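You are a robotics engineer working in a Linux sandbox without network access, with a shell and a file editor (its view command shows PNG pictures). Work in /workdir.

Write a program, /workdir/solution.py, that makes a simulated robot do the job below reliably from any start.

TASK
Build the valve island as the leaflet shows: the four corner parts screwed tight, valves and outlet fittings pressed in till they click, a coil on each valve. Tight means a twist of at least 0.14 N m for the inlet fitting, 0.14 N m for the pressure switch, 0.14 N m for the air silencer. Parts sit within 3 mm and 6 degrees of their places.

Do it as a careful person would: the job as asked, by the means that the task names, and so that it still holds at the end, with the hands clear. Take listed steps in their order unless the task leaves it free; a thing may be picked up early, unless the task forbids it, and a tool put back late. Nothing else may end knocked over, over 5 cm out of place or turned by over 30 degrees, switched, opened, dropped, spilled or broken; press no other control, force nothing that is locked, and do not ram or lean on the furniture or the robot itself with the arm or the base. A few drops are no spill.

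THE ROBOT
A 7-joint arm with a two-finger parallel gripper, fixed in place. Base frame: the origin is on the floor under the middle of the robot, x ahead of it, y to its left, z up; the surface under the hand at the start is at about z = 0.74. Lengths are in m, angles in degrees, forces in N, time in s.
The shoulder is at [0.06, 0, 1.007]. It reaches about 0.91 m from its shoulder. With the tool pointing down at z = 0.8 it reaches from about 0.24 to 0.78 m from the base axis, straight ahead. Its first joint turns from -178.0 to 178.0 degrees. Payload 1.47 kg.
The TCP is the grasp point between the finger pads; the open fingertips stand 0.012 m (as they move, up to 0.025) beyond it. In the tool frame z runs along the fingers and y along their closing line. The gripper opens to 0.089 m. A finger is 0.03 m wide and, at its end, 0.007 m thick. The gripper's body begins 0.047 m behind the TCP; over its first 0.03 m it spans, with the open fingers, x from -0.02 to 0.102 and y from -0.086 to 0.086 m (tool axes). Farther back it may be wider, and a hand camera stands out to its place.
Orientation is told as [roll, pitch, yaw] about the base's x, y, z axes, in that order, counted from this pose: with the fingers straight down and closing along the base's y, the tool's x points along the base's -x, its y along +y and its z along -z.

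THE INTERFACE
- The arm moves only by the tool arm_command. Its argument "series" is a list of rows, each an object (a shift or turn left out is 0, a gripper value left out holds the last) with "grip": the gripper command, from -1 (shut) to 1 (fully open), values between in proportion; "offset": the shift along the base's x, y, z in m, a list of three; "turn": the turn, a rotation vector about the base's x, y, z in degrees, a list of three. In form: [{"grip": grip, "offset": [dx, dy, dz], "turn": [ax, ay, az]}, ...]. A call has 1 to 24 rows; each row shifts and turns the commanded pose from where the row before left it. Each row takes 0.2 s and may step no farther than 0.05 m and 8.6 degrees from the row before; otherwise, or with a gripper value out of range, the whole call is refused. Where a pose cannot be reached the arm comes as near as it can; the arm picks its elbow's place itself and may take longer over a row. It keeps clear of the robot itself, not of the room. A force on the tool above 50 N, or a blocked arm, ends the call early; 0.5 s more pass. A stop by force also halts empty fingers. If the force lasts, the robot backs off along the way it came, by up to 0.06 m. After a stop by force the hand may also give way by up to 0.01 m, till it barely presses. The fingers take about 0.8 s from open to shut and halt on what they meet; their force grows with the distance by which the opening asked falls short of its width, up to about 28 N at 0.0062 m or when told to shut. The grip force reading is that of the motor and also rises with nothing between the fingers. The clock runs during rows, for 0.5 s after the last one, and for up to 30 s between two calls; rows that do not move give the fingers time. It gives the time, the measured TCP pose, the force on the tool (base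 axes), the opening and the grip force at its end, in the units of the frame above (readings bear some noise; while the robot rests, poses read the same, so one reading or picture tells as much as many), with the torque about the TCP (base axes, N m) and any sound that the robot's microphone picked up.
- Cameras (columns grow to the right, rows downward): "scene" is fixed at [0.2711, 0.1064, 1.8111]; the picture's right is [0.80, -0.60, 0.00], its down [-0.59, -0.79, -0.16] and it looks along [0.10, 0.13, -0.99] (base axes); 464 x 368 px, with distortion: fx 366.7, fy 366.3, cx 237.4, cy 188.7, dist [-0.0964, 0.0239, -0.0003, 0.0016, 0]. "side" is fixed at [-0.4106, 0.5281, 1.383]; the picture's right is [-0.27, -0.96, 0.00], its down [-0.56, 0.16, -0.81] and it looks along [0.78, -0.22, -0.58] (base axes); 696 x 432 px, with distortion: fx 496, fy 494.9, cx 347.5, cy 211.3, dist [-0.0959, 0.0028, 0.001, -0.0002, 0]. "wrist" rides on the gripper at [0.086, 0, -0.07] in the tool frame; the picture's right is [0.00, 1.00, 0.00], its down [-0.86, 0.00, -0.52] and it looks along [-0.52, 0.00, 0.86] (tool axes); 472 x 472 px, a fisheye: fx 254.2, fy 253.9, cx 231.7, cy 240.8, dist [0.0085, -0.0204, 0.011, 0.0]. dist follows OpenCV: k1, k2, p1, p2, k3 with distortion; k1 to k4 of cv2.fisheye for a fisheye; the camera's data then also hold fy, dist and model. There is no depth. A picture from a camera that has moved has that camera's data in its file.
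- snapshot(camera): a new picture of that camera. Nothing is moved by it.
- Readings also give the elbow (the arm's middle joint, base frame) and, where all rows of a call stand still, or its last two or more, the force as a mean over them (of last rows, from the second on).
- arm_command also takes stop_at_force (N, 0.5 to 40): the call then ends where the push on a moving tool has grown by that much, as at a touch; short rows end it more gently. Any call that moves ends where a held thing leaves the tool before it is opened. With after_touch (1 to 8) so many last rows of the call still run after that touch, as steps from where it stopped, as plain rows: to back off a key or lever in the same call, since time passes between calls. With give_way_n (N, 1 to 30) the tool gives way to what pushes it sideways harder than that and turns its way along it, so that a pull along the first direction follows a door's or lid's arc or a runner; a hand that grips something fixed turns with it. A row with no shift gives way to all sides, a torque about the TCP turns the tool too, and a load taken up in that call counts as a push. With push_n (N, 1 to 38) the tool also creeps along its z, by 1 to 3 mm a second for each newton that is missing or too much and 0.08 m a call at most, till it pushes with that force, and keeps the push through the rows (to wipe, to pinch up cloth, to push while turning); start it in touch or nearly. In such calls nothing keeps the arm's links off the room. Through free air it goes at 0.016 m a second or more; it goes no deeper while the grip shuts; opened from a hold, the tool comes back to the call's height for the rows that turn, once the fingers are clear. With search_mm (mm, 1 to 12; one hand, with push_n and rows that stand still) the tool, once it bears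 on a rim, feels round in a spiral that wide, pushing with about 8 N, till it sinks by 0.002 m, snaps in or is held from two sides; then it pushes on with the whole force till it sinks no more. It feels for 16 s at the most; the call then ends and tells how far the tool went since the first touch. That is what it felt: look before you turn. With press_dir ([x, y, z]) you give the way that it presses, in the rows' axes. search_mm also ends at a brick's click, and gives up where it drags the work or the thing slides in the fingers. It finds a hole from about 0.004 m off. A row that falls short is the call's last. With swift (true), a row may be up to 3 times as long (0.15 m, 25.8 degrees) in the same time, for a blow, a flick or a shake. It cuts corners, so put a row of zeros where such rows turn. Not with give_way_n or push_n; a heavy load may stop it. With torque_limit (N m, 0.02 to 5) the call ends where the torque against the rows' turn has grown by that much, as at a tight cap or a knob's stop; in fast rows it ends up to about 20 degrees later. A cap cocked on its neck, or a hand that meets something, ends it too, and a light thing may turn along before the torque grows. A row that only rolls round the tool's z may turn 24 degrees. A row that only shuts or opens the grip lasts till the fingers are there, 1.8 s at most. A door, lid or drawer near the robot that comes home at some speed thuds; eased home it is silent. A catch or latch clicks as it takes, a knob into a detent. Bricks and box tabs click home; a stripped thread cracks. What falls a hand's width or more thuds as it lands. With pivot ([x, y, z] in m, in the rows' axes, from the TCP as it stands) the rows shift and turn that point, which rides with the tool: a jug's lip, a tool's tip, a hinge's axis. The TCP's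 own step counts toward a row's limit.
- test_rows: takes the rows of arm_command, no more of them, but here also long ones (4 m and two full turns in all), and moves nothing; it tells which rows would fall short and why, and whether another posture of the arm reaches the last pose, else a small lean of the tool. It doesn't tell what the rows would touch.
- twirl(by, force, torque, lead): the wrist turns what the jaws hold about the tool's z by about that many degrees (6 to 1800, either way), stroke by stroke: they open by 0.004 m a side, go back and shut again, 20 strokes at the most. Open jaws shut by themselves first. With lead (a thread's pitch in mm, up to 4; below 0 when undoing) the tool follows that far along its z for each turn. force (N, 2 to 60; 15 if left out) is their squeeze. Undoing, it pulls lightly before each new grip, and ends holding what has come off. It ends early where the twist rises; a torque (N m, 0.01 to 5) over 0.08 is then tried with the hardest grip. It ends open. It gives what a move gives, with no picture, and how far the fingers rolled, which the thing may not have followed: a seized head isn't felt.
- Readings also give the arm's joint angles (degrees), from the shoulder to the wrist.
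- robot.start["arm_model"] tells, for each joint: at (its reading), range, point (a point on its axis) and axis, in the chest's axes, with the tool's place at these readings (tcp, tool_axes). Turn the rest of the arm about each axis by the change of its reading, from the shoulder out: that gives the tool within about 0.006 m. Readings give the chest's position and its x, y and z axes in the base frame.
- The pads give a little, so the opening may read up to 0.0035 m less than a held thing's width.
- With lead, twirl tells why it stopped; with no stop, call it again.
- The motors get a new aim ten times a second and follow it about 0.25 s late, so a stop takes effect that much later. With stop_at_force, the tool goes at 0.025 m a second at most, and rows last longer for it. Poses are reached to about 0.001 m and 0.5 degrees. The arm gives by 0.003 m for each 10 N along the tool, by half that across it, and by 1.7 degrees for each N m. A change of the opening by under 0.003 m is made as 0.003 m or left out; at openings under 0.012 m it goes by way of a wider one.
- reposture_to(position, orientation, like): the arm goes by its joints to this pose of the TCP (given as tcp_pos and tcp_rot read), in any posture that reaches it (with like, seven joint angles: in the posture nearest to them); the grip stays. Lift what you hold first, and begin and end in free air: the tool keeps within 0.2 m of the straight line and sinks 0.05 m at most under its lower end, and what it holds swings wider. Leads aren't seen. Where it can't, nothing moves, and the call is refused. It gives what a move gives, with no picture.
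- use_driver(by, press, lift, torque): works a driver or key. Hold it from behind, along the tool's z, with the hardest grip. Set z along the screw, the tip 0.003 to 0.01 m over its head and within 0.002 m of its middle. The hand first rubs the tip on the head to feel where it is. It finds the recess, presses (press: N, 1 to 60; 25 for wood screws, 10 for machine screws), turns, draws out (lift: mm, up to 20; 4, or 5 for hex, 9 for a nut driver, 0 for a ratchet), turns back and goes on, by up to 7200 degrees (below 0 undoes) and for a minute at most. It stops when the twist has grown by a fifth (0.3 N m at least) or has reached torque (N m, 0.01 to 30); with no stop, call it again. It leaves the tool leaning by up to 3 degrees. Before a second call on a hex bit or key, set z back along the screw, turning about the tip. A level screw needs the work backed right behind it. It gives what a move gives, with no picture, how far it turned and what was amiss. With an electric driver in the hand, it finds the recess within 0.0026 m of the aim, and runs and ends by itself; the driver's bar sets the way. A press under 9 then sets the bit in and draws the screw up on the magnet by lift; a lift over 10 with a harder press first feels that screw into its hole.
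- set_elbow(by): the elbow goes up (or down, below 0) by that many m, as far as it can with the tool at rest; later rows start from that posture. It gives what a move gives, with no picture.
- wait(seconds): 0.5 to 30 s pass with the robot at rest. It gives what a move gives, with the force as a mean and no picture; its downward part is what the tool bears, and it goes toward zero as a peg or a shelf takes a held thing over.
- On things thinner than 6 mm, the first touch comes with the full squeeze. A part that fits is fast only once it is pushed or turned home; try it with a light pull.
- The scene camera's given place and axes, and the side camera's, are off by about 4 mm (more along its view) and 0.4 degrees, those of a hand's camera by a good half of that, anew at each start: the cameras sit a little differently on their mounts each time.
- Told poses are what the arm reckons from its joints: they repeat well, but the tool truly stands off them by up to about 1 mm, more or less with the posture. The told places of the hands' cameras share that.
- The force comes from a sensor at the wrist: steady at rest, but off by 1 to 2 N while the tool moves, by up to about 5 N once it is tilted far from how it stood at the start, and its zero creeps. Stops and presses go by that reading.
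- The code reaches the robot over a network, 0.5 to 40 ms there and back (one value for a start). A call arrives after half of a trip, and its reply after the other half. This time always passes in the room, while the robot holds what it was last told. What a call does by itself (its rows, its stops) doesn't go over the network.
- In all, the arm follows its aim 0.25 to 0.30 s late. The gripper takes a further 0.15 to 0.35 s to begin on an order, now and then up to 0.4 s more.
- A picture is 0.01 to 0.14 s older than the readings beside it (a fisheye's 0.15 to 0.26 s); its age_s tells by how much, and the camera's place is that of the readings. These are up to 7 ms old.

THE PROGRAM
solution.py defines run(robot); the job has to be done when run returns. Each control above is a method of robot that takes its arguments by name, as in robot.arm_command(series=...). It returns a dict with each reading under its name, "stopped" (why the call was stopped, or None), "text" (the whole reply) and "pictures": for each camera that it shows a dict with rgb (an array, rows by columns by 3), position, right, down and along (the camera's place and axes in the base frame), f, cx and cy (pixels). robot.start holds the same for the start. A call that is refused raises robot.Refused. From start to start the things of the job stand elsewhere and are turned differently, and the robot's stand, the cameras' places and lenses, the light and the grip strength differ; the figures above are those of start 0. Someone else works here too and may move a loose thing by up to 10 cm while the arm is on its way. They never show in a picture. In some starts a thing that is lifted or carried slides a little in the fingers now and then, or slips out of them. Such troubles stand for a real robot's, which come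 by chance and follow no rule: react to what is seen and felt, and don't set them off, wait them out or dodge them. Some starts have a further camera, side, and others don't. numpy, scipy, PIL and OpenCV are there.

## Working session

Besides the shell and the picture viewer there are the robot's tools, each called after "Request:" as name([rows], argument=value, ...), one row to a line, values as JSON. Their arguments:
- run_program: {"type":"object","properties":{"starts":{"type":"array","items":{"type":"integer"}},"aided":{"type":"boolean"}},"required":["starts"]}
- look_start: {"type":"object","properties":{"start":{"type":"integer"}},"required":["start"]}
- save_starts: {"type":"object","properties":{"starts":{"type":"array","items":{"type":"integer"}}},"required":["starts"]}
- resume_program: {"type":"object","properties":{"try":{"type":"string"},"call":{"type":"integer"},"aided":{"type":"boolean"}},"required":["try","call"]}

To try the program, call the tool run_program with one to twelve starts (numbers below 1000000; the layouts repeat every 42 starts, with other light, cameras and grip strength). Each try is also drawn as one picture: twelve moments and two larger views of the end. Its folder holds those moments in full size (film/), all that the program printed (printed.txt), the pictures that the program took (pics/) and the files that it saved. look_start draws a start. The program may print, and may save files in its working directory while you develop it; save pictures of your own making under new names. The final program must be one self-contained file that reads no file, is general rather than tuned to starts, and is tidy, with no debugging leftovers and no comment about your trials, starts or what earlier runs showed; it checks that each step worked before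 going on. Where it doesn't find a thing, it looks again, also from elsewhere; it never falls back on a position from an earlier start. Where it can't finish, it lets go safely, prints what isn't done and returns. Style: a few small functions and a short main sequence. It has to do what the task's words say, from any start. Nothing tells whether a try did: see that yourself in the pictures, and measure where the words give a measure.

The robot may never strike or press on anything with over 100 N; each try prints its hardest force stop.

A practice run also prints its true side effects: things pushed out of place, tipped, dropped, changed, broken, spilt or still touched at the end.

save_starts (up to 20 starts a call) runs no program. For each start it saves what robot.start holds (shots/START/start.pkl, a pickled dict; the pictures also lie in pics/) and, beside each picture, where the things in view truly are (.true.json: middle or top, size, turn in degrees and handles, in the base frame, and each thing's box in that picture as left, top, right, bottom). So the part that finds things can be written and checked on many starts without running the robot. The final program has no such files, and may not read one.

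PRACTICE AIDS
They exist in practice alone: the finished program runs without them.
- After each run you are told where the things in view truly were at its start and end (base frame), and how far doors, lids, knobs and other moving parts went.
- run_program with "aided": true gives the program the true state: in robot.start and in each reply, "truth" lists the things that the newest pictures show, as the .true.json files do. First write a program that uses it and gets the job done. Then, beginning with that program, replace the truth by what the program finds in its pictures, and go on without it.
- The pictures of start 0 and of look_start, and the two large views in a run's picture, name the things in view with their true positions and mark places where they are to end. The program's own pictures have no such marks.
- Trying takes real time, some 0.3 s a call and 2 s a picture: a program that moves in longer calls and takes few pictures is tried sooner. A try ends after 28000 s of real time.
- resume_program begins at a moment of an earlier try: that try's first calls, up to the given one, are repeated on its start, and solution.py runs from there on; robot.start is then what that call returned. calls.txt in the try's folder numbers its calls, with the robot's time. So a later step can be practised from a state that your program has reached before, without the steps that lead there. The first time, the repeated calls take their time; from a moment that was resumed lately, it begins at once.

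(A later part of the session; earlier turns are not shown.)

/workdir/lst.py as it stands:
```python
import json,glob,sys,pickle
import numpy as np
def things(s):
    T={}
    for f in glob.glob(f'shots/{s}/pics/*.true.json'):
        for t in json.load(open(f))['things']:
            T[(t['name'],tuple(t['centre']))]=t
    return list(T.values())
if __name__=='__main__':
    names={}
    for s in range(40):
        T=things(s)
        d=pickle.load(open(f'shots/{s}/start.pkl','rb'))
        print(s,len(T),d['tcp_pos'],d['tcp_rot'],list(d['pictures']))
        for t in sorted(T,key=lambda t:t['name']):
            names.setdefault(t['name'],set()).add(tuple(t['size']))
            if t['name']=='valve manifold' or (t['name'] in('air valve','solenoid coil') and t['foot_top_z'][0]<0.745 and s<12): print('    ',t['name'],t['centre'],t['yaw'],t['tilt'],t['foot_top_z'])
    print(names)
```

Request:
run_program(starts=[0], aided=true)

```text
start 0: the program ran to its end; ended at 31 s after 27 calls; force stops 0; side effects: none; picture: runs/003_start0/film.png
truly, at the start (base frame, m): valve manifold middle [0.379, 0.348, 0.753], turned -148.0 degrees; solenoid coil middle [0.071, 0.52, 0.767], turned 82.0 degrees; solenoid coil middle [0.225, 0.526, 0.767], turned -1.0 degrees; solenoid coil middle [0.128, 0.465, 0.767], turned 120.0 degrees; solenoid coil middle [0.183, 0.433, 0.767], turned -171.0 degrees; air valve middle [0.171, 0.68, 0.781], turned -45.0 degrees; outlet fitting middle [0.493, 0.153, 0.761], turned -45.0 degrees; outlet fitting middle [0.554, 0.0, 0.747], turned 67.0 degrees; air valve middle [0.337, 0.501, 0.774], turned -34.0 degrees; outlet fitting middle [0.535, 0.111, 0.761], turned -45.0 degrees; outlet fitting middle [0.532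, 0.27, 0.747], turned 45.0 degrees; air valve middle [0.214, 0.638, 0.781], turned -45.0 degrees; outlet fitting middle [0.578, 0.068, 0.761], turned -45.0 degrees; outlet fitting middle [0.468, 0.087, 0.747], turned 115.0 degrees; air valve middle [0.299, 0.553, 0.781], turned -45.0 degrees; outlet fitting middle [0.62, 0.026, 0.761], turned -45.0 degrees
truly, at the end (base frame, m): valve manifold middle [0.379, 0.348, 0.753], turned -148.0 degrees; solenoid coil middle [0.071, 0.52, 0.767], turned 82.0 degrees; solenoid coil middle [0.225, 0.526, 0.767], turned -1.0 degrees; solenoid coil middle [0.128, 0.465, 0.767], turned 120.0 degrees; solenoid coil middle [0.183, 0.433, 0.767], turned -171.0 degrees; air valve middle [0.171, 0.68, 0.781], turned -45.0 degrees; outlet fitting middle [0.493, 0.153, 0.761], turned -45.0 degrees; outlet fitting middle [0.554, 0.0, 0.747], turned 67.0 degrees; air valve middle [0.337, 0.501, 0.774], turned -34.0 degrees; outlet fitting middle [0.535, 0.111, 0.761], turned -45.0 degrees; outlet fitting middle [0.532, 0.27, 0.747], turned 45.0 degrees; air valve middle [0.214, 0.638, 0.781], turned -45.0 degrees; outlet fitting middle [0.578, 0.068, 0.761], turned -45.0 degrees; outlet fitting middle [0.468, 0.087, 0.747], turned 115.0 degrees; air valve middle [0.299, 0.553, 0.781], turned -45.0 degrees; outlet fitting middle [0.62, 0.026, 0.761], turned -45.0 degrees
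6]}, {'name': 'outlet fitting', 'centre': [0.62, 0.026, 0.761], 'size': [0.014, 0.014, 0.029], 'yaw': -45.0, 'tilt': 0, 'foot_top_z': [0.747, 0.776]}]
snap 0.35303187370300293
taken
[{'name': 'valve manifold', 'centre': [0.379, 0.348, 0.753], 'size': [0.27, 0.136, 0.027], 'yaw': -148.0, 'tilt': 0, 'foot_top_z': [0.74, 0.767]}, {'name': 'solenoid coil', 'centre': [0.071, 0.52, 0.767], 'size': [0.022, 0.022, 0.022], 'yaw': 82.0, 'tilt': 0, 'foot_top_z': [0.756, 0.778]}, {'name': 'solenoid coil', 'centre': [0.225, 0.526, 0.767], 'size': [0.022, 0.022, 0.022], 'yaw': -1.0, 'tilt': 0, 'foot_top_z': [0.756, 0.778]}, {'name': 'solenoid coil', 'centre': [0.128, 0.465, 0.767], 'size': [0.022, 0.022, 0.022], 'yaw': 120.0, 'tilt': 0, 'foot_top_z': [0.756, 0.778]}, {'name': 'solenoid coil', 'centre': [0.183, 0.433, 0.767], 'size': [0.022, 0.022, 0.022], 'yaw': -171.0, 'tilt': 0, 'foot_top_z': [0.756, 0.778]}, {'name': 'air valve', 'centre': [0.171, 0.68, 0.781], 'size': [0.022, 0.054, 0.069], 'yaw': -45.0, 'tilt': 0, 'foot_top_z': [0.747, 0.816]}, {'name': 'outlet fitting', 'centre': [0.493, 0.153, 0.761], 'size': [0.014, 0.014, 0.029], 'yaw': -45.0, 'tilt': 0, 'foot_top_z': [0.747, 0.776]}, {'name': 'outlet fitting', 'centre': [0.554, 0.0, 0.747], 'size': [0.014, 0.014, 0.029], 'yaw': 67.0, 'tilt': 90, 'foot_top_z': [0.74, 0.754]}, {'name': 'air valve', 'centre': [0.337, 0.501, 0.774], 'size': [0.022, 0.054, 0.069], 'yaw': -34.0, 'tilt': 0, 'foot_top_z': [0.74, 0.809]}, {'name': 'outlet fitting', 'centre': [0.535, 0.111, 0.761], 'size': [0.014, 0.014, 0.029], 'yaw': -45.0, 'tilt': 0, 'foot_top_z': [0.747, 0.776]}, {'name': 'outlet fitting', 'centre': [0.532, 0.27, 0.747], 'size': [0.014, 0.014, 0.029], 'yaw': 45.0, 'tilt': 90, 'foot_top_z': [0.74, 0.754]}, {'name': 'air valve', 'centre':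 [0.214, 0.638, 0.781], 'size': [0.022, 0.054, 0.069], 'yaw': -45.0, 'tilt': 0, 'foot_top_z': [0.747, 0.816]}, {'name': 'outlet fitting', 'centre': [0.578, 0.068, 0.761], 'size': [0.014, 0.014, 0.029], 'yaw': -45.0, 'tilt': 0, 'foot_top_z': [0.747, 0.776]}, {'name': 'outlet fitting', 'centre': [0.468, 0.087, 0.747], 'size': [0.014, 0.014, 0.029], 'yaw': 115.0, 'tilt': 90, 'foot_top_z': [0.74, 0.754]}, {'name': 'air valve', 'centre': [0.299, 0.553, 0.781], 'size': [0.022, 0.054, 0.069], 'yaw': -45.0, 'tilt': 0, 'foot_top_z': [0.747, 0.816]}, {'name': 'outlet fitting', 'centre': [0.62, 0.026, 0.761], 'size': [0.014, 0.014, 0.029], 'yaw': -45.0, 'tilt': 0, 'foot_top_z': [0.747, 0.776]}]
```

```bash
cd /workdir; ls runs/003_start0 runs/003_start0/pics; grep -v "^\[{" runs/003_start0/printed.txt | head -60; grep -E "real|snap" runs/003_start0/printed.txt; cat runs/003_start0/calls.txt | cut -c1-200 | head; cat > mont.py <<'E'
import cv2,sys,numpy as np
out=sys.argv[1]; cols=int(sys.argv[2]); sc=float(sys.argv[3]); fs=sys.argv[4:]
ims=[]
for f in fs:
    i=cv2.imread(f); i=cv2.resize(i,None,fx=sc,fy=sc,interpolation=cv2.INTER_CUBIC if sc>1 else cv2.INTER_AREA)
    cv2.putText(i,f.split('/')[-1][:-4],(5,20),0,0.6,(0,0,255),2); ims.append(i)
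h=max(i.shape[0] for i in ims); w=max(i.shape[1] for i in ims)
rows=(len(ims)+cols-1)//cols
M=np.zeros((h*rows,w*cols,3),np.uint8)
for k,i in enumerate(ims): M[k//cols*h:k//cols*h+i.shape[0],k%cols*w:k%cols*w+i.shape[1]]=i
cv2.imwrite(out,M)
E
python3 mont.py v/a.png 4 1 runs/003_start0/pics/*wrist.png
```

```text
runs/003_start0:
calls.txt
film
film.png
pics
printed.txt
solution.py

runs/003_start0/pics:
000_scene.json
000_scene.png
000_side.json
000_side.png
000_wrist.json
000_wrist.png
002_wrist.json
002_wrist.png
005_wrist.json
005_wrist.png
007_wrist.json
007_wrist.png
009_wrist.json
009_wrist.png
012_wrist.json
012_wrist.png
014_wrist.json
014_wrist.png
016_wrist.json
016_wrist.png
019_wrist.json
019_wrist.png
021_wrist.json
021_wrist.png
023_wrist.json
023_wrist.png
026_wrist.json
026_wrist.png
028_wrist.json
028_wrist.png
030_wrist.json
030_wrist.png
031_scene.json
031_scene.png
/workdir/runs/003_start0 ['.link', 'solution.py', 'printed.txt', 'pics'] True
['Refused', 'start']
dict_keys(['stopped', 'text', 't', 'tcp_pos', 'tcp_rot', 'contact_force', 'ft_torque', 'width', 'gripper_force', 'joint angles', 'elbow', 'chest position', 'chest axes', 'truth', 'pictures', 'arm_model'])
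real 1.687053918838501 []
t: 2.8
tcp_pos: [0.3864, 0.3573, 0.9172]
tcp_rot: [-0.2, 21.2, 44.9]
contact_force: [-0.2, 0.0, 0.1]
ft_torque: [0.0, -0.04, 0.01]
width: 0.0888
gripper_force: 0.0
joint angles: [37.7, 22.9, 11.6, 93.8, -3.2, 84.9, -174.9]
elbow: [0.1811, 0.1068, 1.257]
joints allow a turn about the tool's z of: [360.0, 0.0]
chest position: [0.0, -0.0, 1.007]
chest axes: [[1.0, 0.0, 0.0], [0.0, 1.0, 0.0], [0.0, 0.0, 1.0]]
snap 0.8883285522460938
taken
real 2.0666708946228027 []
t: 6.7
tcp_pos: [0.3939, 0.3254, 0.838]
tcp_rot: [0.0, 21.2, -58.1]
contact_force: [0.1, 0.0, 0.0]
ft_torque: [0.02, 0.0, 0.01]
width: 0.0888
gripper_force: 0.1
joint angles: [32.5, 10.1, 4.5, 129.3, 30.7, 43.0, -108.2]
elbow: [0.145, 0.059, 1.2859]
joints allow a turn about the tool's z of: [290.0, -70.0]
chest position: [0.0, -0.0, 1.007]
chest axes: [[1.0, 0.0, 0.0], [0.0, 1.0, 0.0], [0.0, 0.0, 1.0]]
snap 1.1301555633544922
taken
real 0.7236394882202148 []
t: 7.9
tcp_pos: [0.371, 0.3609, 0.8683]
tcp_rot: [0.2, 0.9, -58.1]
contact_force: [0.3, -0.2, 0.0]
ft_torque: [0.03, 0.03, 0.01]
width: 0.0888
gripper_force: 0.0
joint angles: [44.1, 8.2, 5.0, 124.4, 0.1, 46.9, -73.0]
elbow: [0.1241, 0.0688, 1.289]
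joints allow a turn about the tool's z of: [250.0, -100.0]
chest position: [0.0, -0.0, 1.007]
chest axes: [[1.0, 0.0, 0.0], [0.0, 1.0, 0.0], [0.0, 0.0, 1.0]]
snap 0.7725517749786377
taken
real 1.6248984336853027 []
t: 10.8
tcp_pos: [0.3428, 0.3268, 0.9117]
tcp_rot: [0.1, 1.4, 30.6]
contact_force: [-0.2, -0.5, 0.0]
ft_torque: [0.08, -0.04, -0.01]
width: 0.0888
gripper_force: 0.1
joint angles: [39.9, -2.3, 8.9, 128.9, 1.1, 54.8, -162.4]
elbow: [0.085, 0.0321, 1.302]
joints allow a turn about the tool's z of: [330.0, -10.0]
chest position: [0.0, -0.0, 1.007]
real 1.687053918838501 []
snap 0.8883285522460938
real 2.0666708946228027 []
snap 1.1301555633544922
real 0.7236394882202148 []
snap 0.7725517749786377
real 1.6248984336853027 []
snap 0.8155965805053711
real 1.2151517868041992 []
snap 0.8823509216308594
real 0.6476943492889404 []
snap 0.6842906475067139
real 1.055032730102539 []
snap 0.7277853488922119
real 0.9130949974060059 []
snap 0.7882475852966309
real 1.2543361186981201 []
snap 0.7271072864532471
real 0.7792518138885498 []
snap 0.6781463623046875
real 1.5692031383514404 []
snap 0.8199377059936523
real 1.0793638229370117 []
snap 0.6882765293121338
real 0.7458198070526123 []
snap 0.8322956562042236
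snap 0.35303187370300293
1 2.8 s arm_command
2 2.8 s snapshot
3 6.7 s arm_command
4 6.8 s snapshot
5 7.9 s arm_command
6 7.9 s snapshot
7 10.8 s arm_command
8 10.9 s snapshot
9 12.8 s arm_command
10 12.8 s snapshot
```

View /workdir/v/a.png

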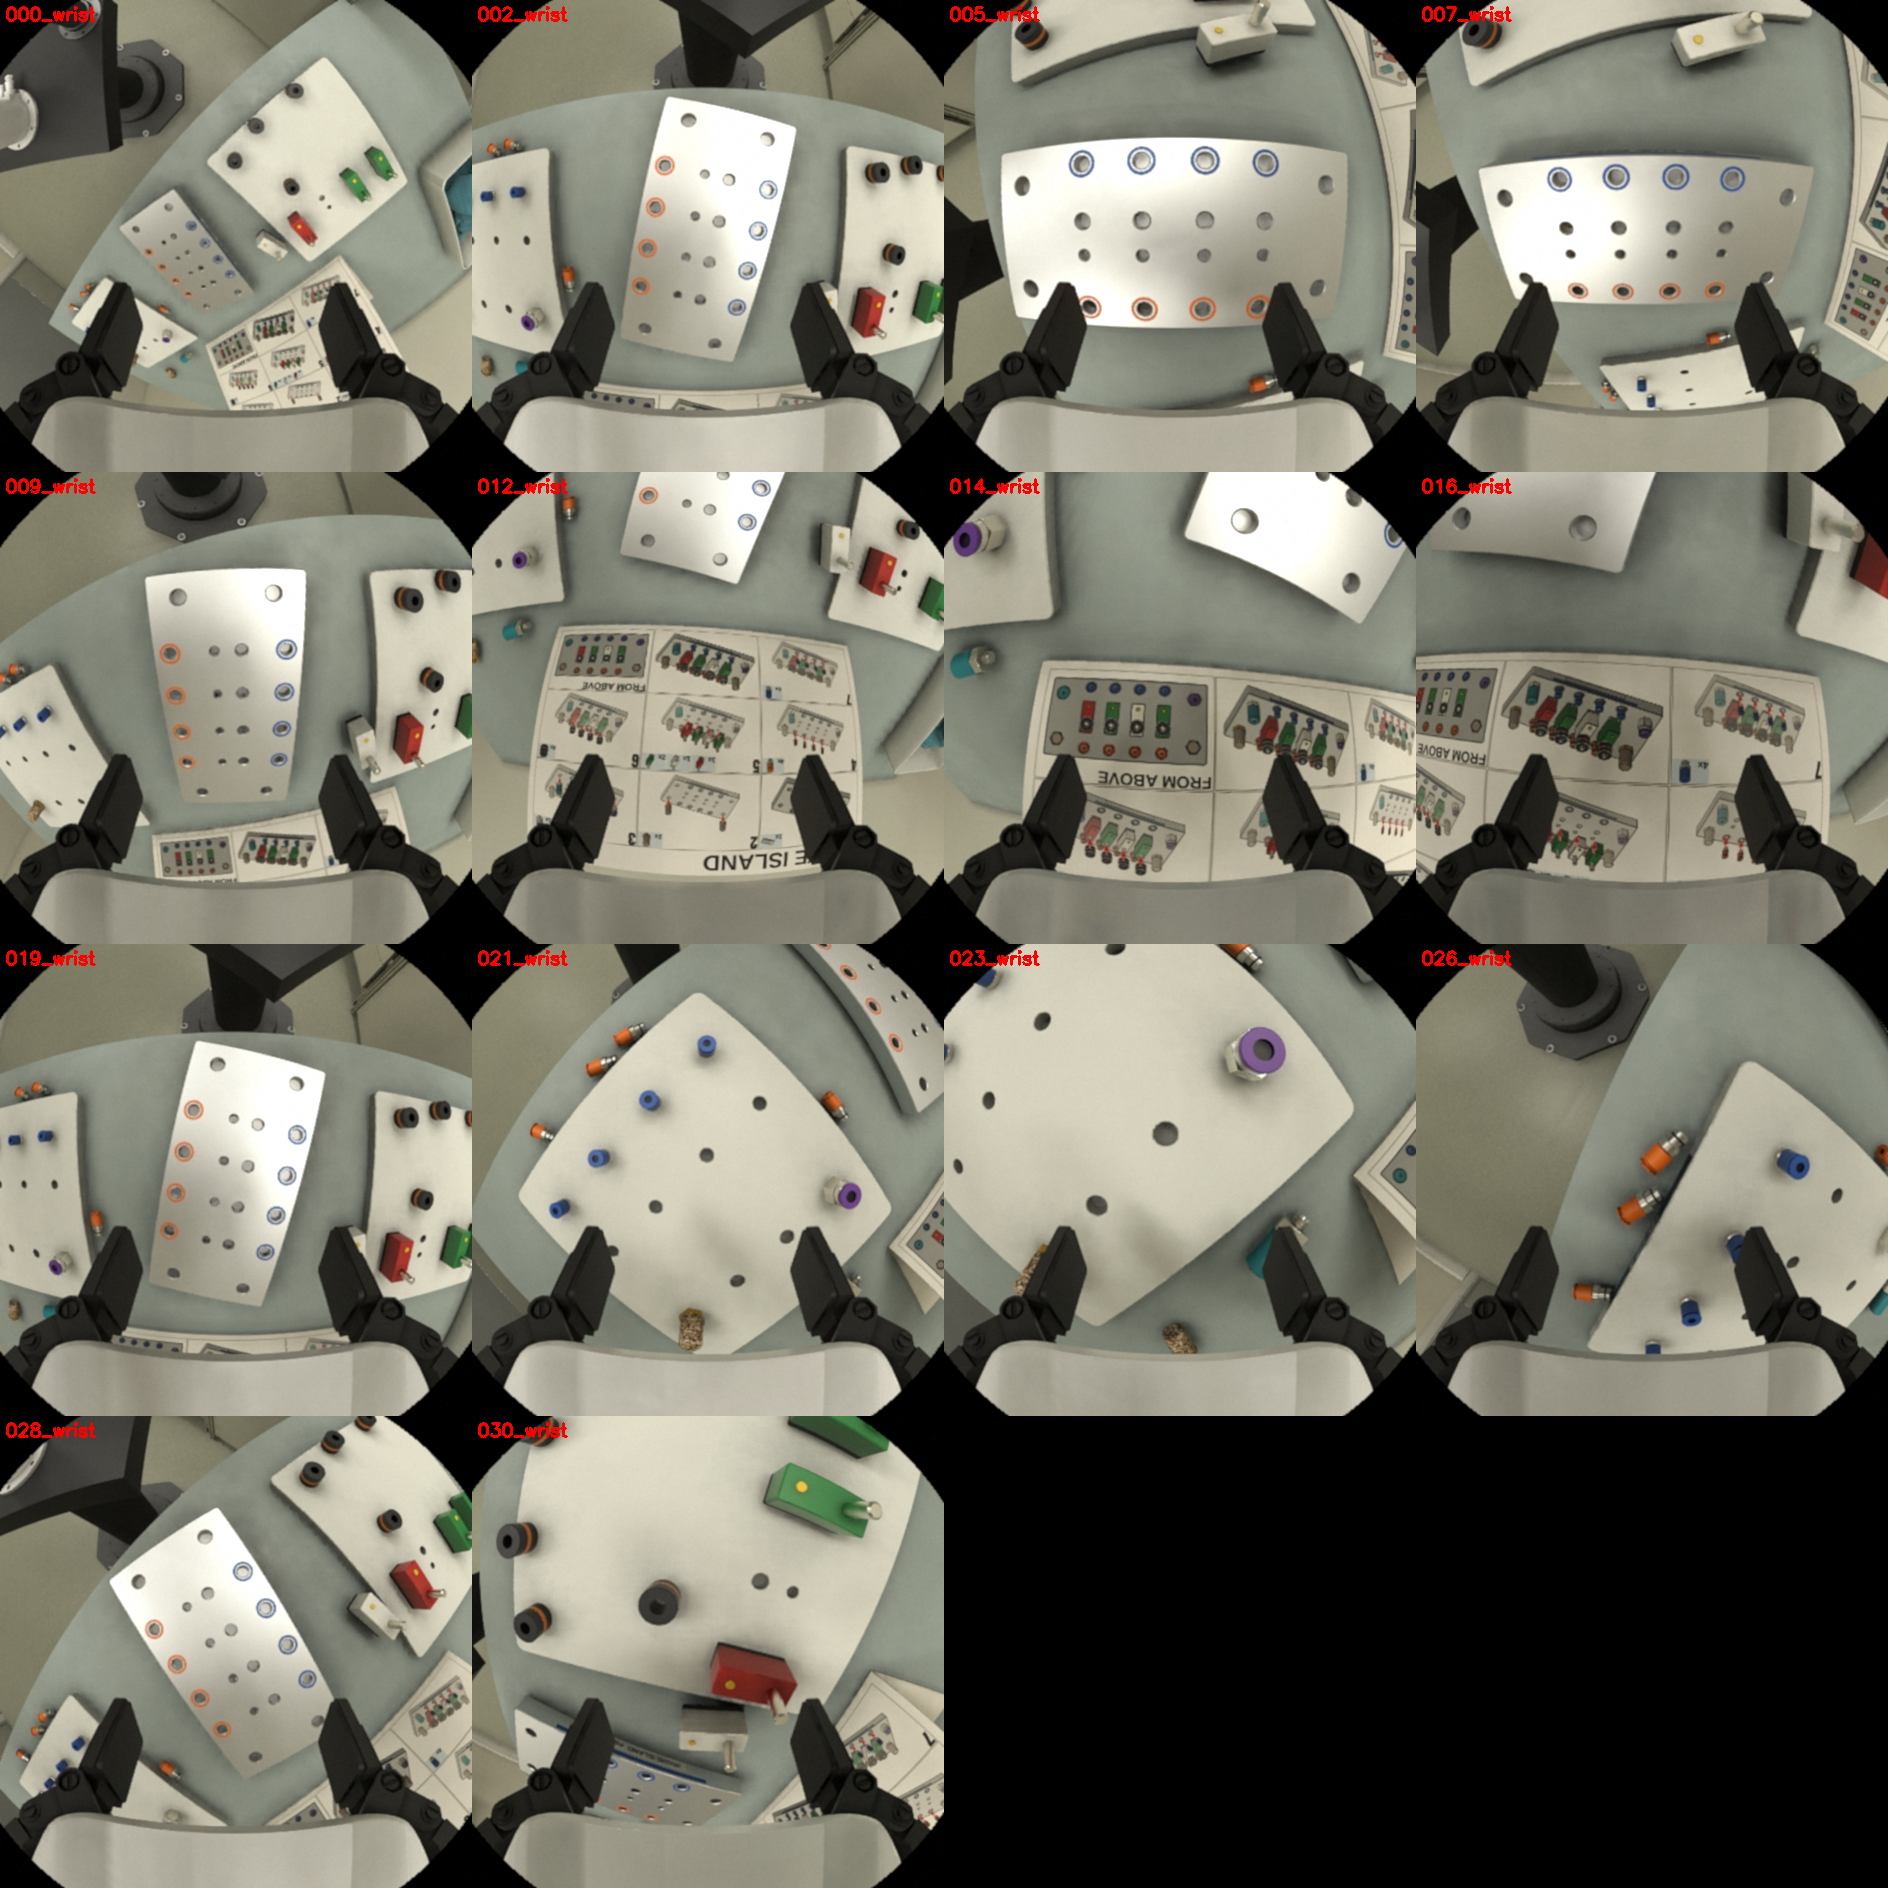

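```bash
cd /workdir; python3 - <<'E'
import cv2,numpy as np
a=cv2.imread('runs/003_start0/pics/014_wrist.png')[170:420,70:472][::-1,::-1]
b=cv2.imread('runs/003_start0/pics/012_wrist.png')[145:405,40:442][::-1,::-1]
cv2.imwrite('v/a.png',cv2.resize(np.vstack([a,b]),None,fx=3.2,fy=3.2,interpolation=cv2.INTER_CUBIC))
E
```

```text
(no output)
```

View /workdir/v/a.png

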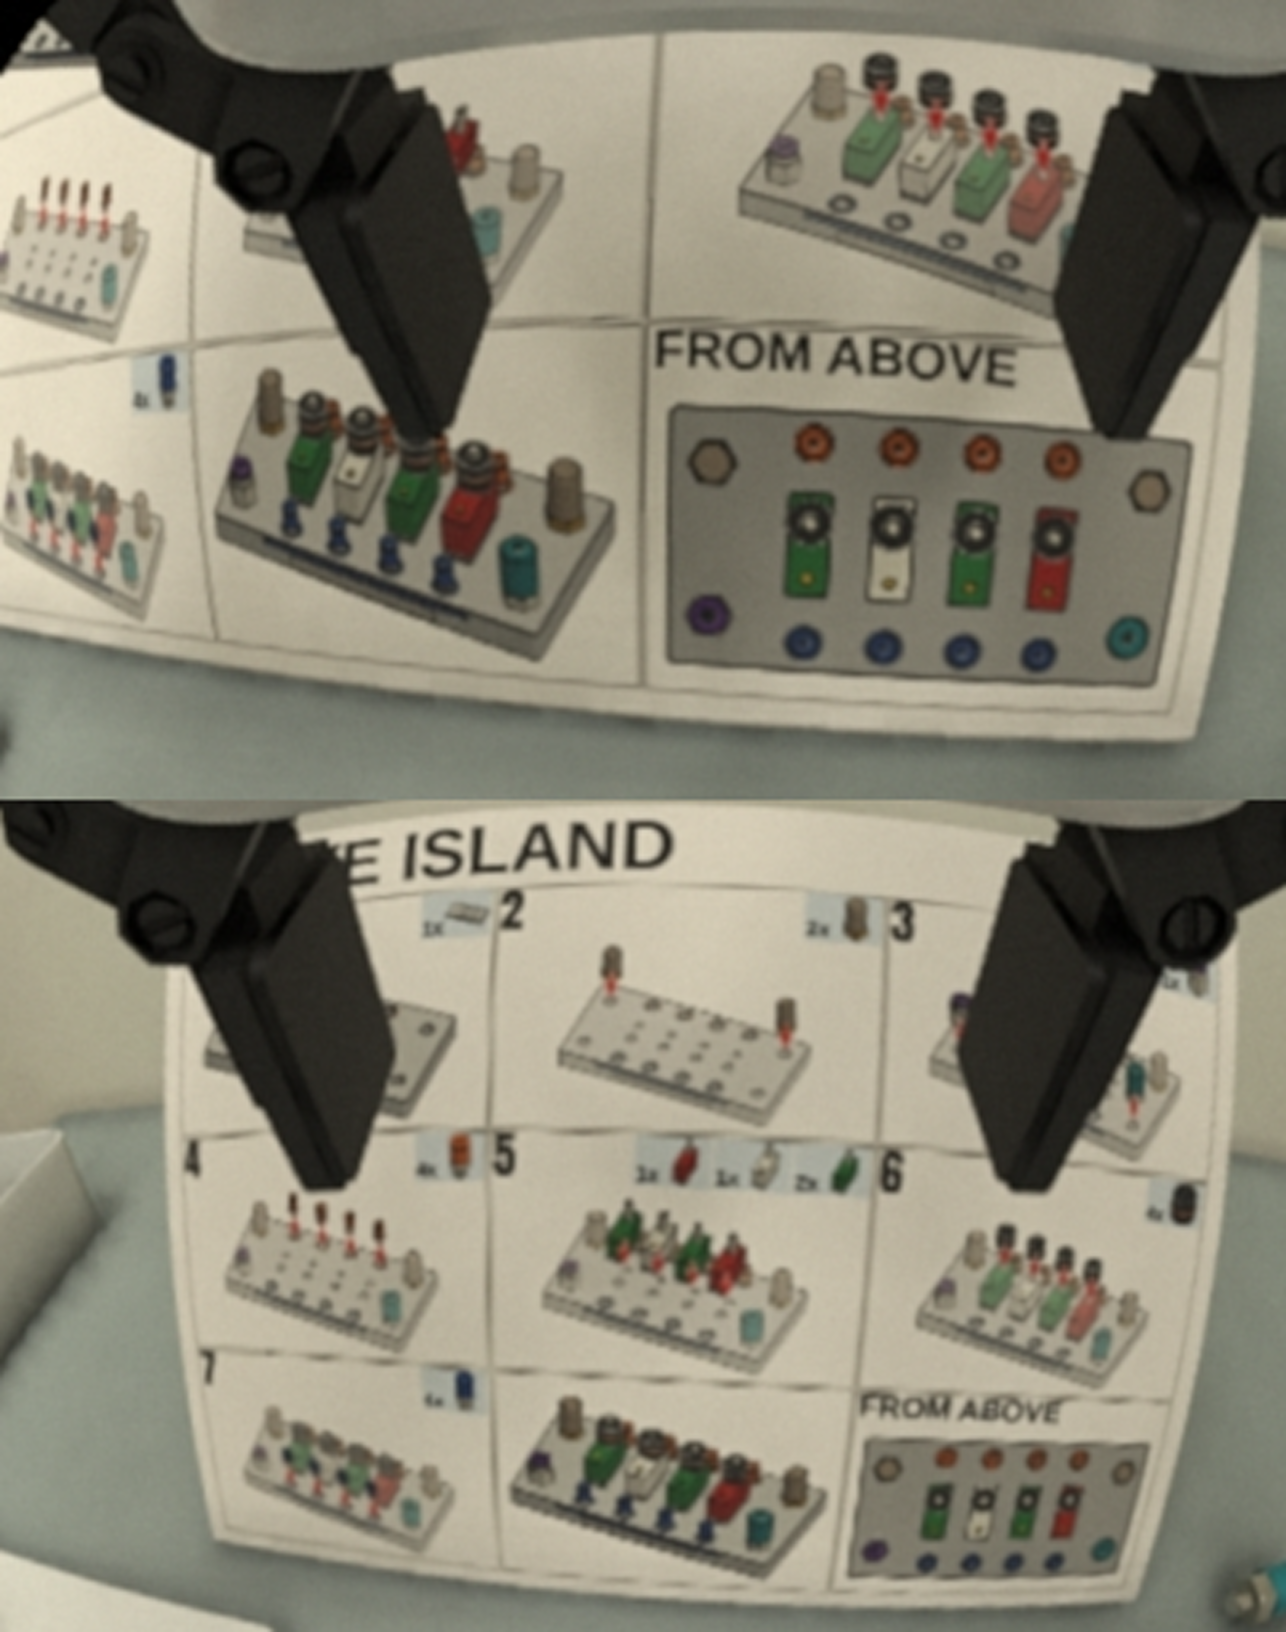

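```bash
cd /workdir; cat > geo.py <<'E'
import numpy as np, cv2, json
def load(png):
    c=json.load(open(png[:-4]+'.json')); c={k:(np.array(v) if isinstance(v,list) else v) for k,v in c.items()}
    c['rgb']=cv2.imread(png)[...,::-1].copy(); return c
def project(c,P):
    P=np.asarray(P,float); Q=(P-c['position'])@np.array([c['right'],c['down'],c['along']]).T
    x,y,z=Q[...,0],Q[...,1],Q[...,2]; k=c['dist']
    if c['model']=='fisheye':
        r=np.hypot(x,y)+1e-12; t=np.arctan2(r,z); t2=t*t
        s=t*(1+t2*(k[0]+t2*(k[1]+t2*(k[2]+t2*k[3]))))/r; u,v=x*s,y*s
    else:
        x=x/z;y=y/z;r2=x*x+y*y; s=1+r2*(k[0]+r2*(k[1]+r2*k[4]))
        u=x*s+2*k[2]*x*y+k[3]*(r2+2*x*x); v=y*s+k[2]*(r2+2*y*y)+2*k[3]*x*y
    return np.stack([c['f']*u+c['cx'],c['fy']*v+c['cy']],-1)
def ortho(c,o,ex,ey,w,h,res):
    xs=(np.arange(int(w/res))+.5)*res-w/2; ys=h/2-(np.arange(int(h/res))+.5)*res
    P=np.asarray(o)+xs[None,:,None]*np.asarray(ex)+ys[:,None,None]*np.asarray(ey)
    uv=project(c,P).astype(np.float32)
    return cv2.remap(c['rgb'],uv[...,0],uv[...,1],cv2.INTER_CUBIC)
E
python3 - <<'E'
from lst import things
from geo import *
ims=[];tops=[]
for s in range(40):
    T=things(s)
    F=[t for t in T if t['name']=='outlet fitting' and t['tilt']==0 and t['foot_top_z'][0]>.745]
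    V=[t for t in T if t['name']=='air valve' and t['tilt']==0 and t['foot_top_z'][0]>.745]
    M=[t for t in T if t['name']=='valve manifold'][0]
    a=np.radians(V[0]['yaw']); ex=np.array([np.cos(a),np.sin(a),0]); ey=np.array([-np.sin(a),np.cos(a),0])
    L=lambda t:(round(float(np.dot(t['centre'],ex)),3),round(float(np.dot(t['centre'],ey)),3))
    print(s,V[0]['yaw'],'M',L(M),(M['yaw']-V[0]['yaw']+180)%360-180,'V',sorted(L(t) for t in V),'F',sorted(L(t) for t in F)[:2], set(t['yaw'] for t in V+F))
E
```

```text
0 -45.0 M (0.022, 0.514) -103.0 V [(-0.36, 0.602), (-0.3, 0.602), (-0.18, 0.602)] F [(0.24, 0.457), (0.3, 0.457)] {-45.0}
1 -88.0 M (0.013, 0.436) 117.0 V [(-0.392, 0.521), (-0.272, 0.522)] F [(0.218, 0.348), (0.219, 0.408)] {-88.0, -89.0}
2 -89.0 M (-0.012, 0.444) 8.0 V [(-0.346, 0.52), (-0.286, 0.52), (-0.226, 0.52)] F [(0.196, 0.354), (0.197, 0.414)] {-90.0, -89.0}
3 -90.0 M (-0.057, 0.43) 75.0 V [(-0.46, 0.502), (-0.4, 0.502), (-0.34, 0.502)] F [(0.14, 0.357), (0.14, 0.417)] {-90.0}
4 -47.0 M (-0.041, 0.458) -98.0 V [(-0.436, 0.537), (-0.316, 0.538), (-0.256, 0.538)] F [(0.174, 0.474), (0.176, 0.413)] {-47.0, -45.0}
5 -45.0 M (0.025, 0.555) -1.0 V [(-0.36, 0.552), (-0.3, 0.552), (-0.24, 0.552), (-0.18, 0.552)] F [(0.242, 0.461), (0.302, 0.462)] {-45.0, -44.0}
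6 -45.0 M (0.086, 0.473) 7.0 V [(-0.316, 0.552), (-0.196, 0.552), (-0.136, 0.553)] F [(0.29, 0.407), (0.29, 0.467)] {-45.0}
7 -45.0 M (-0.051, 0.577) 81.0 V [(-0.46, 0.652), (-0.4, 0.652)] F [(0.14, 0.567), (0.141, 0.507)] {-45.0}
8 -45.0 M (0.105, 0.482) 74.0 V [(-0.31, 0.552), (-0.25, 0.552), (-0.19, 0.552)] F [(0.29, 0.407), (0.29, 0.467)] {-45.0}
9 -44.0 M (0.09, 0.566) -1.0 V [(-0.305, 0.573), (-0.124, 0.574)] F [(0.298, 0.452), (0.358, 0.451)] {-45.0, -44.0}
10 -45.0 M (0.033, 0.534) -170.0 V [(-0.36, 0.552), (-0.3, 0.552), (-0.24, 0.552)] F [(0.24, 0.467), (0.3, 0.406)] {56.0, -45.0, -172.0}
11 -45.0 M (-0.032, 0.593) 4.0 V [(-0.41, 0.602), (-0.35, 0.602), (-0.23, 0.602)] F [(0.19, 0.457), (0.19, 0.517)] {-45.0}
12 -52.0 M (-0.031, 0.538) -57.0 V [(-0.419, 0.568), (-0.358, 0.568), (-0.298, 0.568), (-0.238, 0.568)] F [(0.175, 0.542), (0.183, 0.483)] {-45.0, -52.0}
13 -47.0 M (-0.105, 0.526) 119.0 V [(-0.483, 0.594), (-0.423, 0.594), (-0.363, 0.594), (-0.303, 0.596)] F [(0.123, 0.521), (0.124, 0.461)] {-47.0, -45.0}
14 -43.0 M (0.077, 0.517) -102.0 V [(-0.295, 0.601), (-0.235, 0.601), (-0.176, 0.6)] F [(0.306, 0.446), (0.366, 0.445)] {-45.0, -43.0}
15 -44.0 M (-0.156, 0.48) -23.0 V [(-0.555, 0.557), (-0.495, 0.557), (-0.434, 0.556), (-0.374, 0.556)] F [(0.048, 0.467), (0.109, 0.465)] {-45.0, -44.0, -52.0}
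16 -45.0 M (0.106, 0.55) -86.0 V [(-0.31, 0.602)] F [(0.291, 0.517), (0.35, 0.457)] {-45.0}
17 -90.0 M (0.084, 0.44) 65.0 V [(-0.31, 0.502), (-0.25, 0.502), (-0.13, 0.502)] F [(0.35, 0.357), (0.35, 0.417)] {-90.0}
18 -94.0 M (0.025, 0.411) -93.0 V [(-0.342, 0.485), (-0.282, 0.486), (-0.161, 0.486)] F [(0.277, 0.437), (0.281, 0.378)] {-94.0, -90.0}
19 -91.0 M (-0.128, 0.465) 1.0 V [(-0.523, 0.477), (-0.403, 0.478)] F [(0.083, 0.419), (0.144, 0.36)] {-91.0, -90.0}
20 -87.0 M (-0.051, 0.589) 91.0 V [(-0.482, 0.674), (-0.422, 0.674)] F [(0.236, 0.495), (0.239, 0.555)] {-87.0, -90.0}
21 -45.0 M (-0.008, 0.581) 81.0 V [(-0.41, 0.652), (-0.349, 0.652), (-0.29, 0.652), (-0.23, 0.653)] F [(0.19, 0.507), (0.19, 0.566)] {-45.0}
22 -46.0 M (0.02, 0.577) -101.0 V [(-0.349, 0.658), (-0.289, 0.658), (-0.229, 0.658)] F [(0.29, 0.572), (0.35, 0.573)] {-46.0, -45.0}
23 -89.0 M (-0.155, 0.446) 95.0 V [(-0.506, 0.507), (-0.446, 0.507), (-0.386, 0.507), (-0.326, 0.507)] F [(0.097, 0.415), (0.276, 0.352)] {-90.0, -89.0}
24 -90.0 M (-0.084, 0.483) 112.0 V [(-0.46, 0.552), (-0.4, 0.552), (-0.34, 0.552), (-0.28, 0.552)] F [(0.14, 0.467), (0.2, 0.407)] {-90.0}
25 -45.0 M (-0.042, 0.525) 104.0 V [(-0.46, 0.602), (-0.4, 0.602), (-0.34, 0.602), (-0.28, 0.602)] F [(0.151, 0.446), (0.151, 0.506)] {-45.0}
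26 -45.0 M (0.032, 0.504) 92.0 V [(-0.36, 0.552), (-0.24, 0.552), (-0.18, 0.552)] F [(0.24, 0.407), (0.24, 0.467)] {-45.0, -42.0}
27 -50.0 M (-0.042, 0.484) -79.0 V [(-0.436, 0.507), (-0.376, 0.506), (-0.316, 0.505), (-0.256, 0.505)] F [(0.149, 0.482), (0.154, 0.422)] {-45.0, -50.0}
28 -93.0 M (0.063, 0.463) -153.0 V [(-0.333, 0.488), (-0.273, 0.489), (-0.213, 0.49), (-0.153, 0.49)] F [(0.271, 0.372), (0.328, 0.435)] {-93.0, -90.0}
29 -44.0 M (0.09, 0.561) 5.0 V [(-0.305, 0.669), (-0.245, 0.668), (-0.185, 0.669)] F [(0.299, 0.502), (0.3, 0.562)] {-45.0, -44.0}
30 -42.0 M (0.067, 0.462) -175.0 V [(-0.341, 0.564), (-0.281, 0.564), (-0.221, 0.564)] F [(0.265, 0.453), (0.321, 0.391)] {-45.0, -42.0}
31 -45.0 M (-0.066, 0.559) 4.0 V [(-0.46, 0.552), (-0.34, 0.552), (-0.28, 0.552)] F [(0.149, 0.448), (0.152, 0.388)] {-45.0, -42.0}
32 -45.0 M (0.07, 0.59) 67.0 V [(-0.361, 0.652), (-0.3, 0.652), (-0.24, 0.652)] F [(0.254, 0.494), (0.314, 0.494)] {-46.0, -45.0}
33 -45.0 M (-0.015, 0.547) -84.0 V [(-0.41, 0.602), (-0.35, 0.602), (-0.29, 0.602)] F [(0.19, 0.457), (0.19, 0.517)] {-45.0}
34 -90.0 M (0.056, 0.428) -74.0 V [(-0.3, 0.502), (-0.24, 0.502), (-0.18, 0.502)] F [(0.24, 0.417), (0.3, 0.357)] {-126.0, -90.0}
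35 -85.0 M (-0.077, 0.441) -117.0 V [(-0.465, 0.539), (-0.406, 0.538), (-0.345, 0.538), (-0.285, 0.539)] F [(0.121, 0.348), (0.126, 0.408)] {-85.0, -90.0}
36 -43.0 M (-0.044, 0.536) 109.0 V [(-0.44, 0.623), (-0.38, 0.623), (-0.321, 0.624), (-0.261, 0.624)] F [(0.156, 0.452), (0.159, 0.512)] {-45.0, -43.0}
37 -46.0 M (-0.018, 0.575) -134.0 V [(-0.424, 0.651), (-0.364, 0.651), (-0.303, 0.652), (-0.243, 0.652)] F [(0.195, 0.563), (0.197, 0.503)] {-46.0, -44.0}
38 -87.0 M (-0.038, 0.467) 84.0 V [(-0.368, 0.49), (-0.308, 0.49), (-0.248, 0.49), (-0.188, 0.489)] F [(0.208, 0.347), (0.212, 0.406)] {-87.0, -90.0}
39 -89.0 M (-0.101, 0.479) 104.0 V [(-0.462, 0.536), (-0.402, 0.537), (-0.342, 0.537), (-0.282, 0.537)] F [(0.153, 0.458), (0.154, 0.398)] {-89.0}
```

```bash
cd /workdir; python3 - <<'E'
from lst import things
from geo import *
ims=[]
for s in range(40):
    T=things(s)
    V=[t for t in T if t['name']=='air valve' and t['tilt']==0 and t['foot_top_z'][0]>.745]
    F=[t for t in T if t['name']=='outlet fitting' and t['tilt']==0 and t['foot_top_z'][0]>.745]
    M=[t for t in T if t['name']=='valve manifold'][0]
    a=np.radians(round(V[0]['yaw']/45)*45); ex=np.array([np.cos(a),np.sin(a),0]); ey=np.array([-np.sin(a),np.cos(a),0])
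    u=np.dot(M['centre'],ex); v=np.mean([np.dot(t['centre'],ey) for t in V])
    row=[]
    for cam in ('scene','side'):
        c=load(f'shots/{s}/pics/000_{cam}.png')
        i=ortho(c,ex*(u+0.04)+ey*(v+0.16)+[0,0,0.78],ex,ey*.77+np.array([0,0,.64]),0.36,0.15,0.001)
        row.append(i)
    i=np.vstack(row).copy(); cv2.putText(i,str(s),(3,18),0,.6,(255,0,0),2); ims.append(i)
cv2.imwrite('v/a.png',np.vstack([np.hstack(ims[r*5:r*5+5]) for r in range(4)])[...,::-1])
cv2.imwrite('v/b.png',np.vstack([np.hstack(ims[r*5:r*5+5]) for r in range(4,8)])[...,::-1])
E
```

```text
(no output)
```

View /workdir/v/a.png

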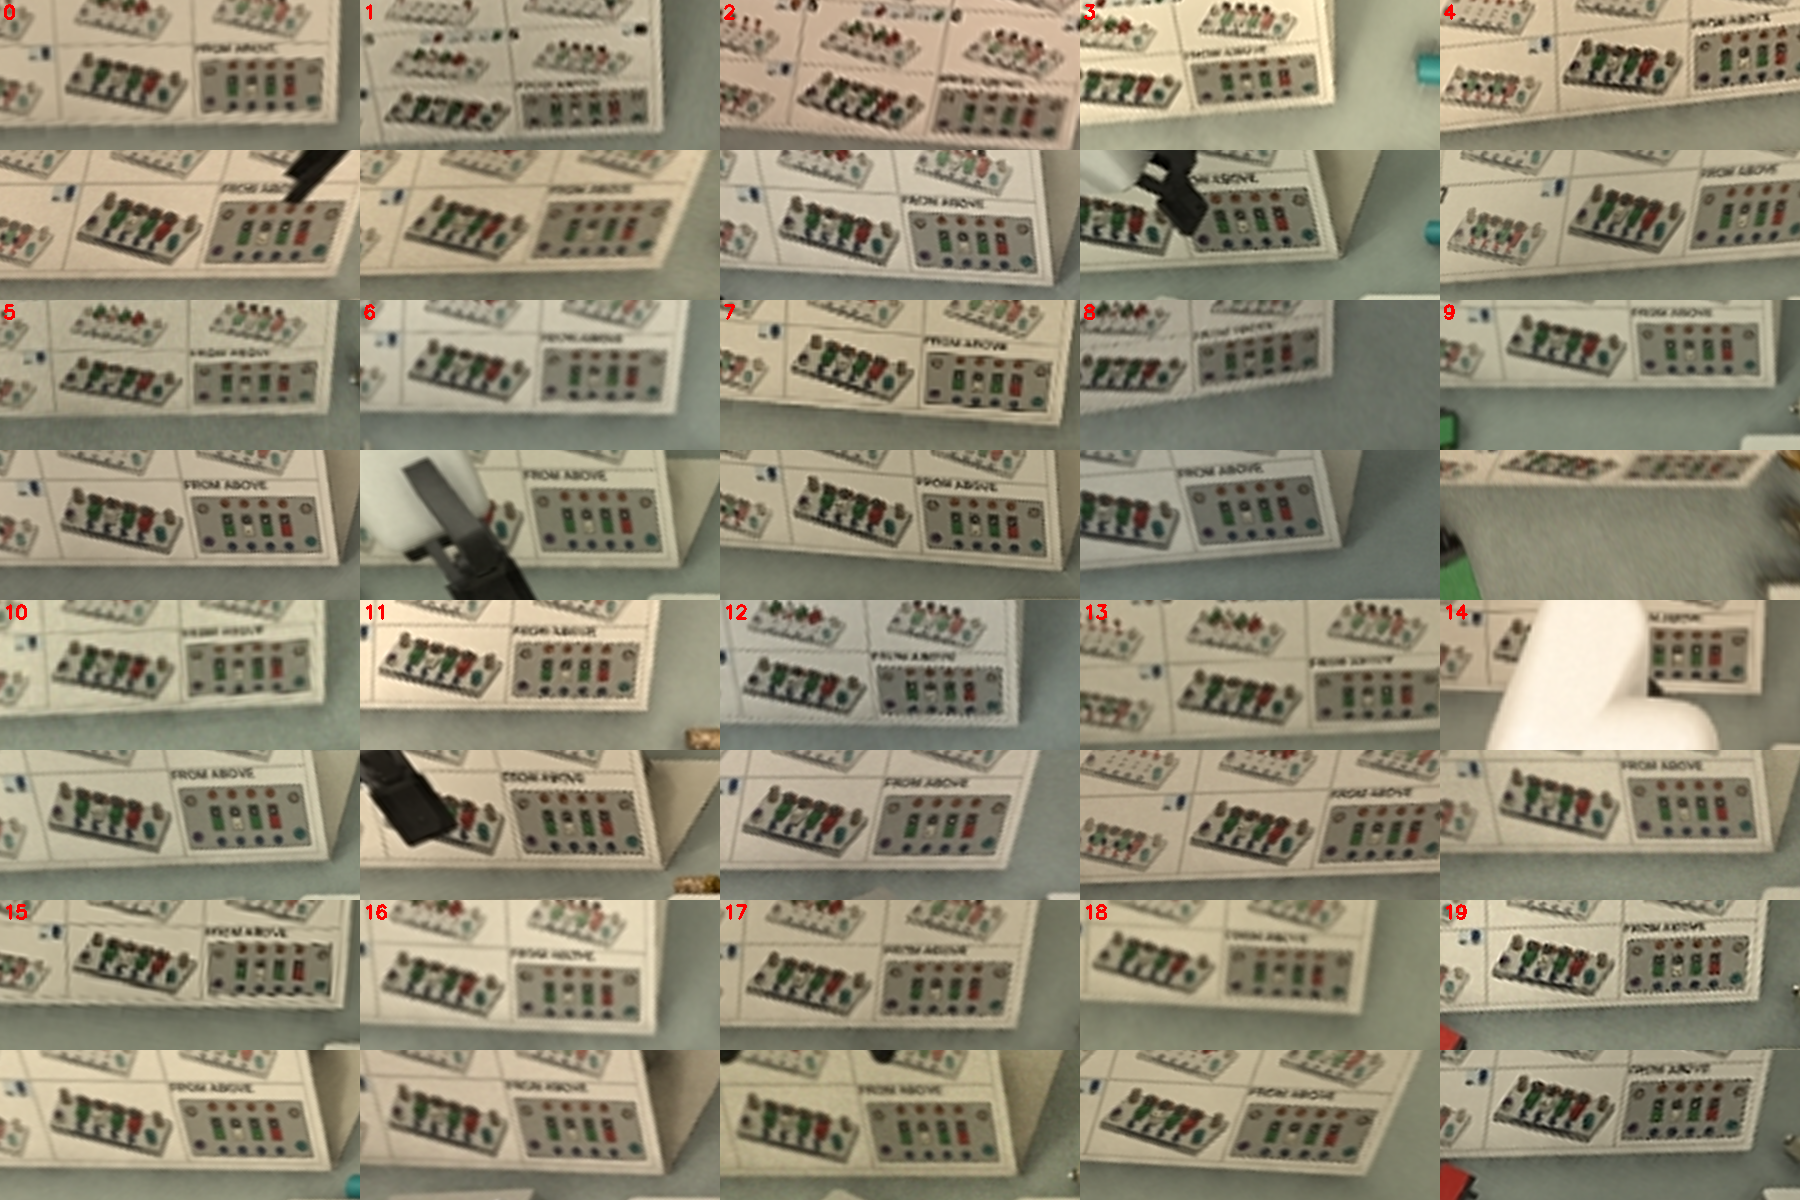

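```bash
cd /workdir; python3 - <<'E'
from geo import *
a=np.radians(-148); ex=np.array([np.cos(a),np.sin(a),0]); ey=np.array([-np.sin(a),np.cos(a),0])
ims=[]
for n in ('002','005','009','028'):
    c=load(f'runs/003_start0/pics/{n}_wrist.png')
    i=ortho(c,[0.379,0.348,0.767],ex,ey,0.3,0.16,1/3000)
    for x in range(-140,141,20): cv2.line(i,(450+x*3,0),(450+x*3,8),(255,0,0),1)
    for y in range(-60,61,20): cv2.line(i,(0,240+y*3),(8,240+y*3),(255,0,0),1)
    ims.append(i)
cv2.imwrite('v/a.png',np.vstack([np.hstack(ims[:2]),np.hstack(ims[2:])])[...,::-1])
E
```

```text
(no output)
```

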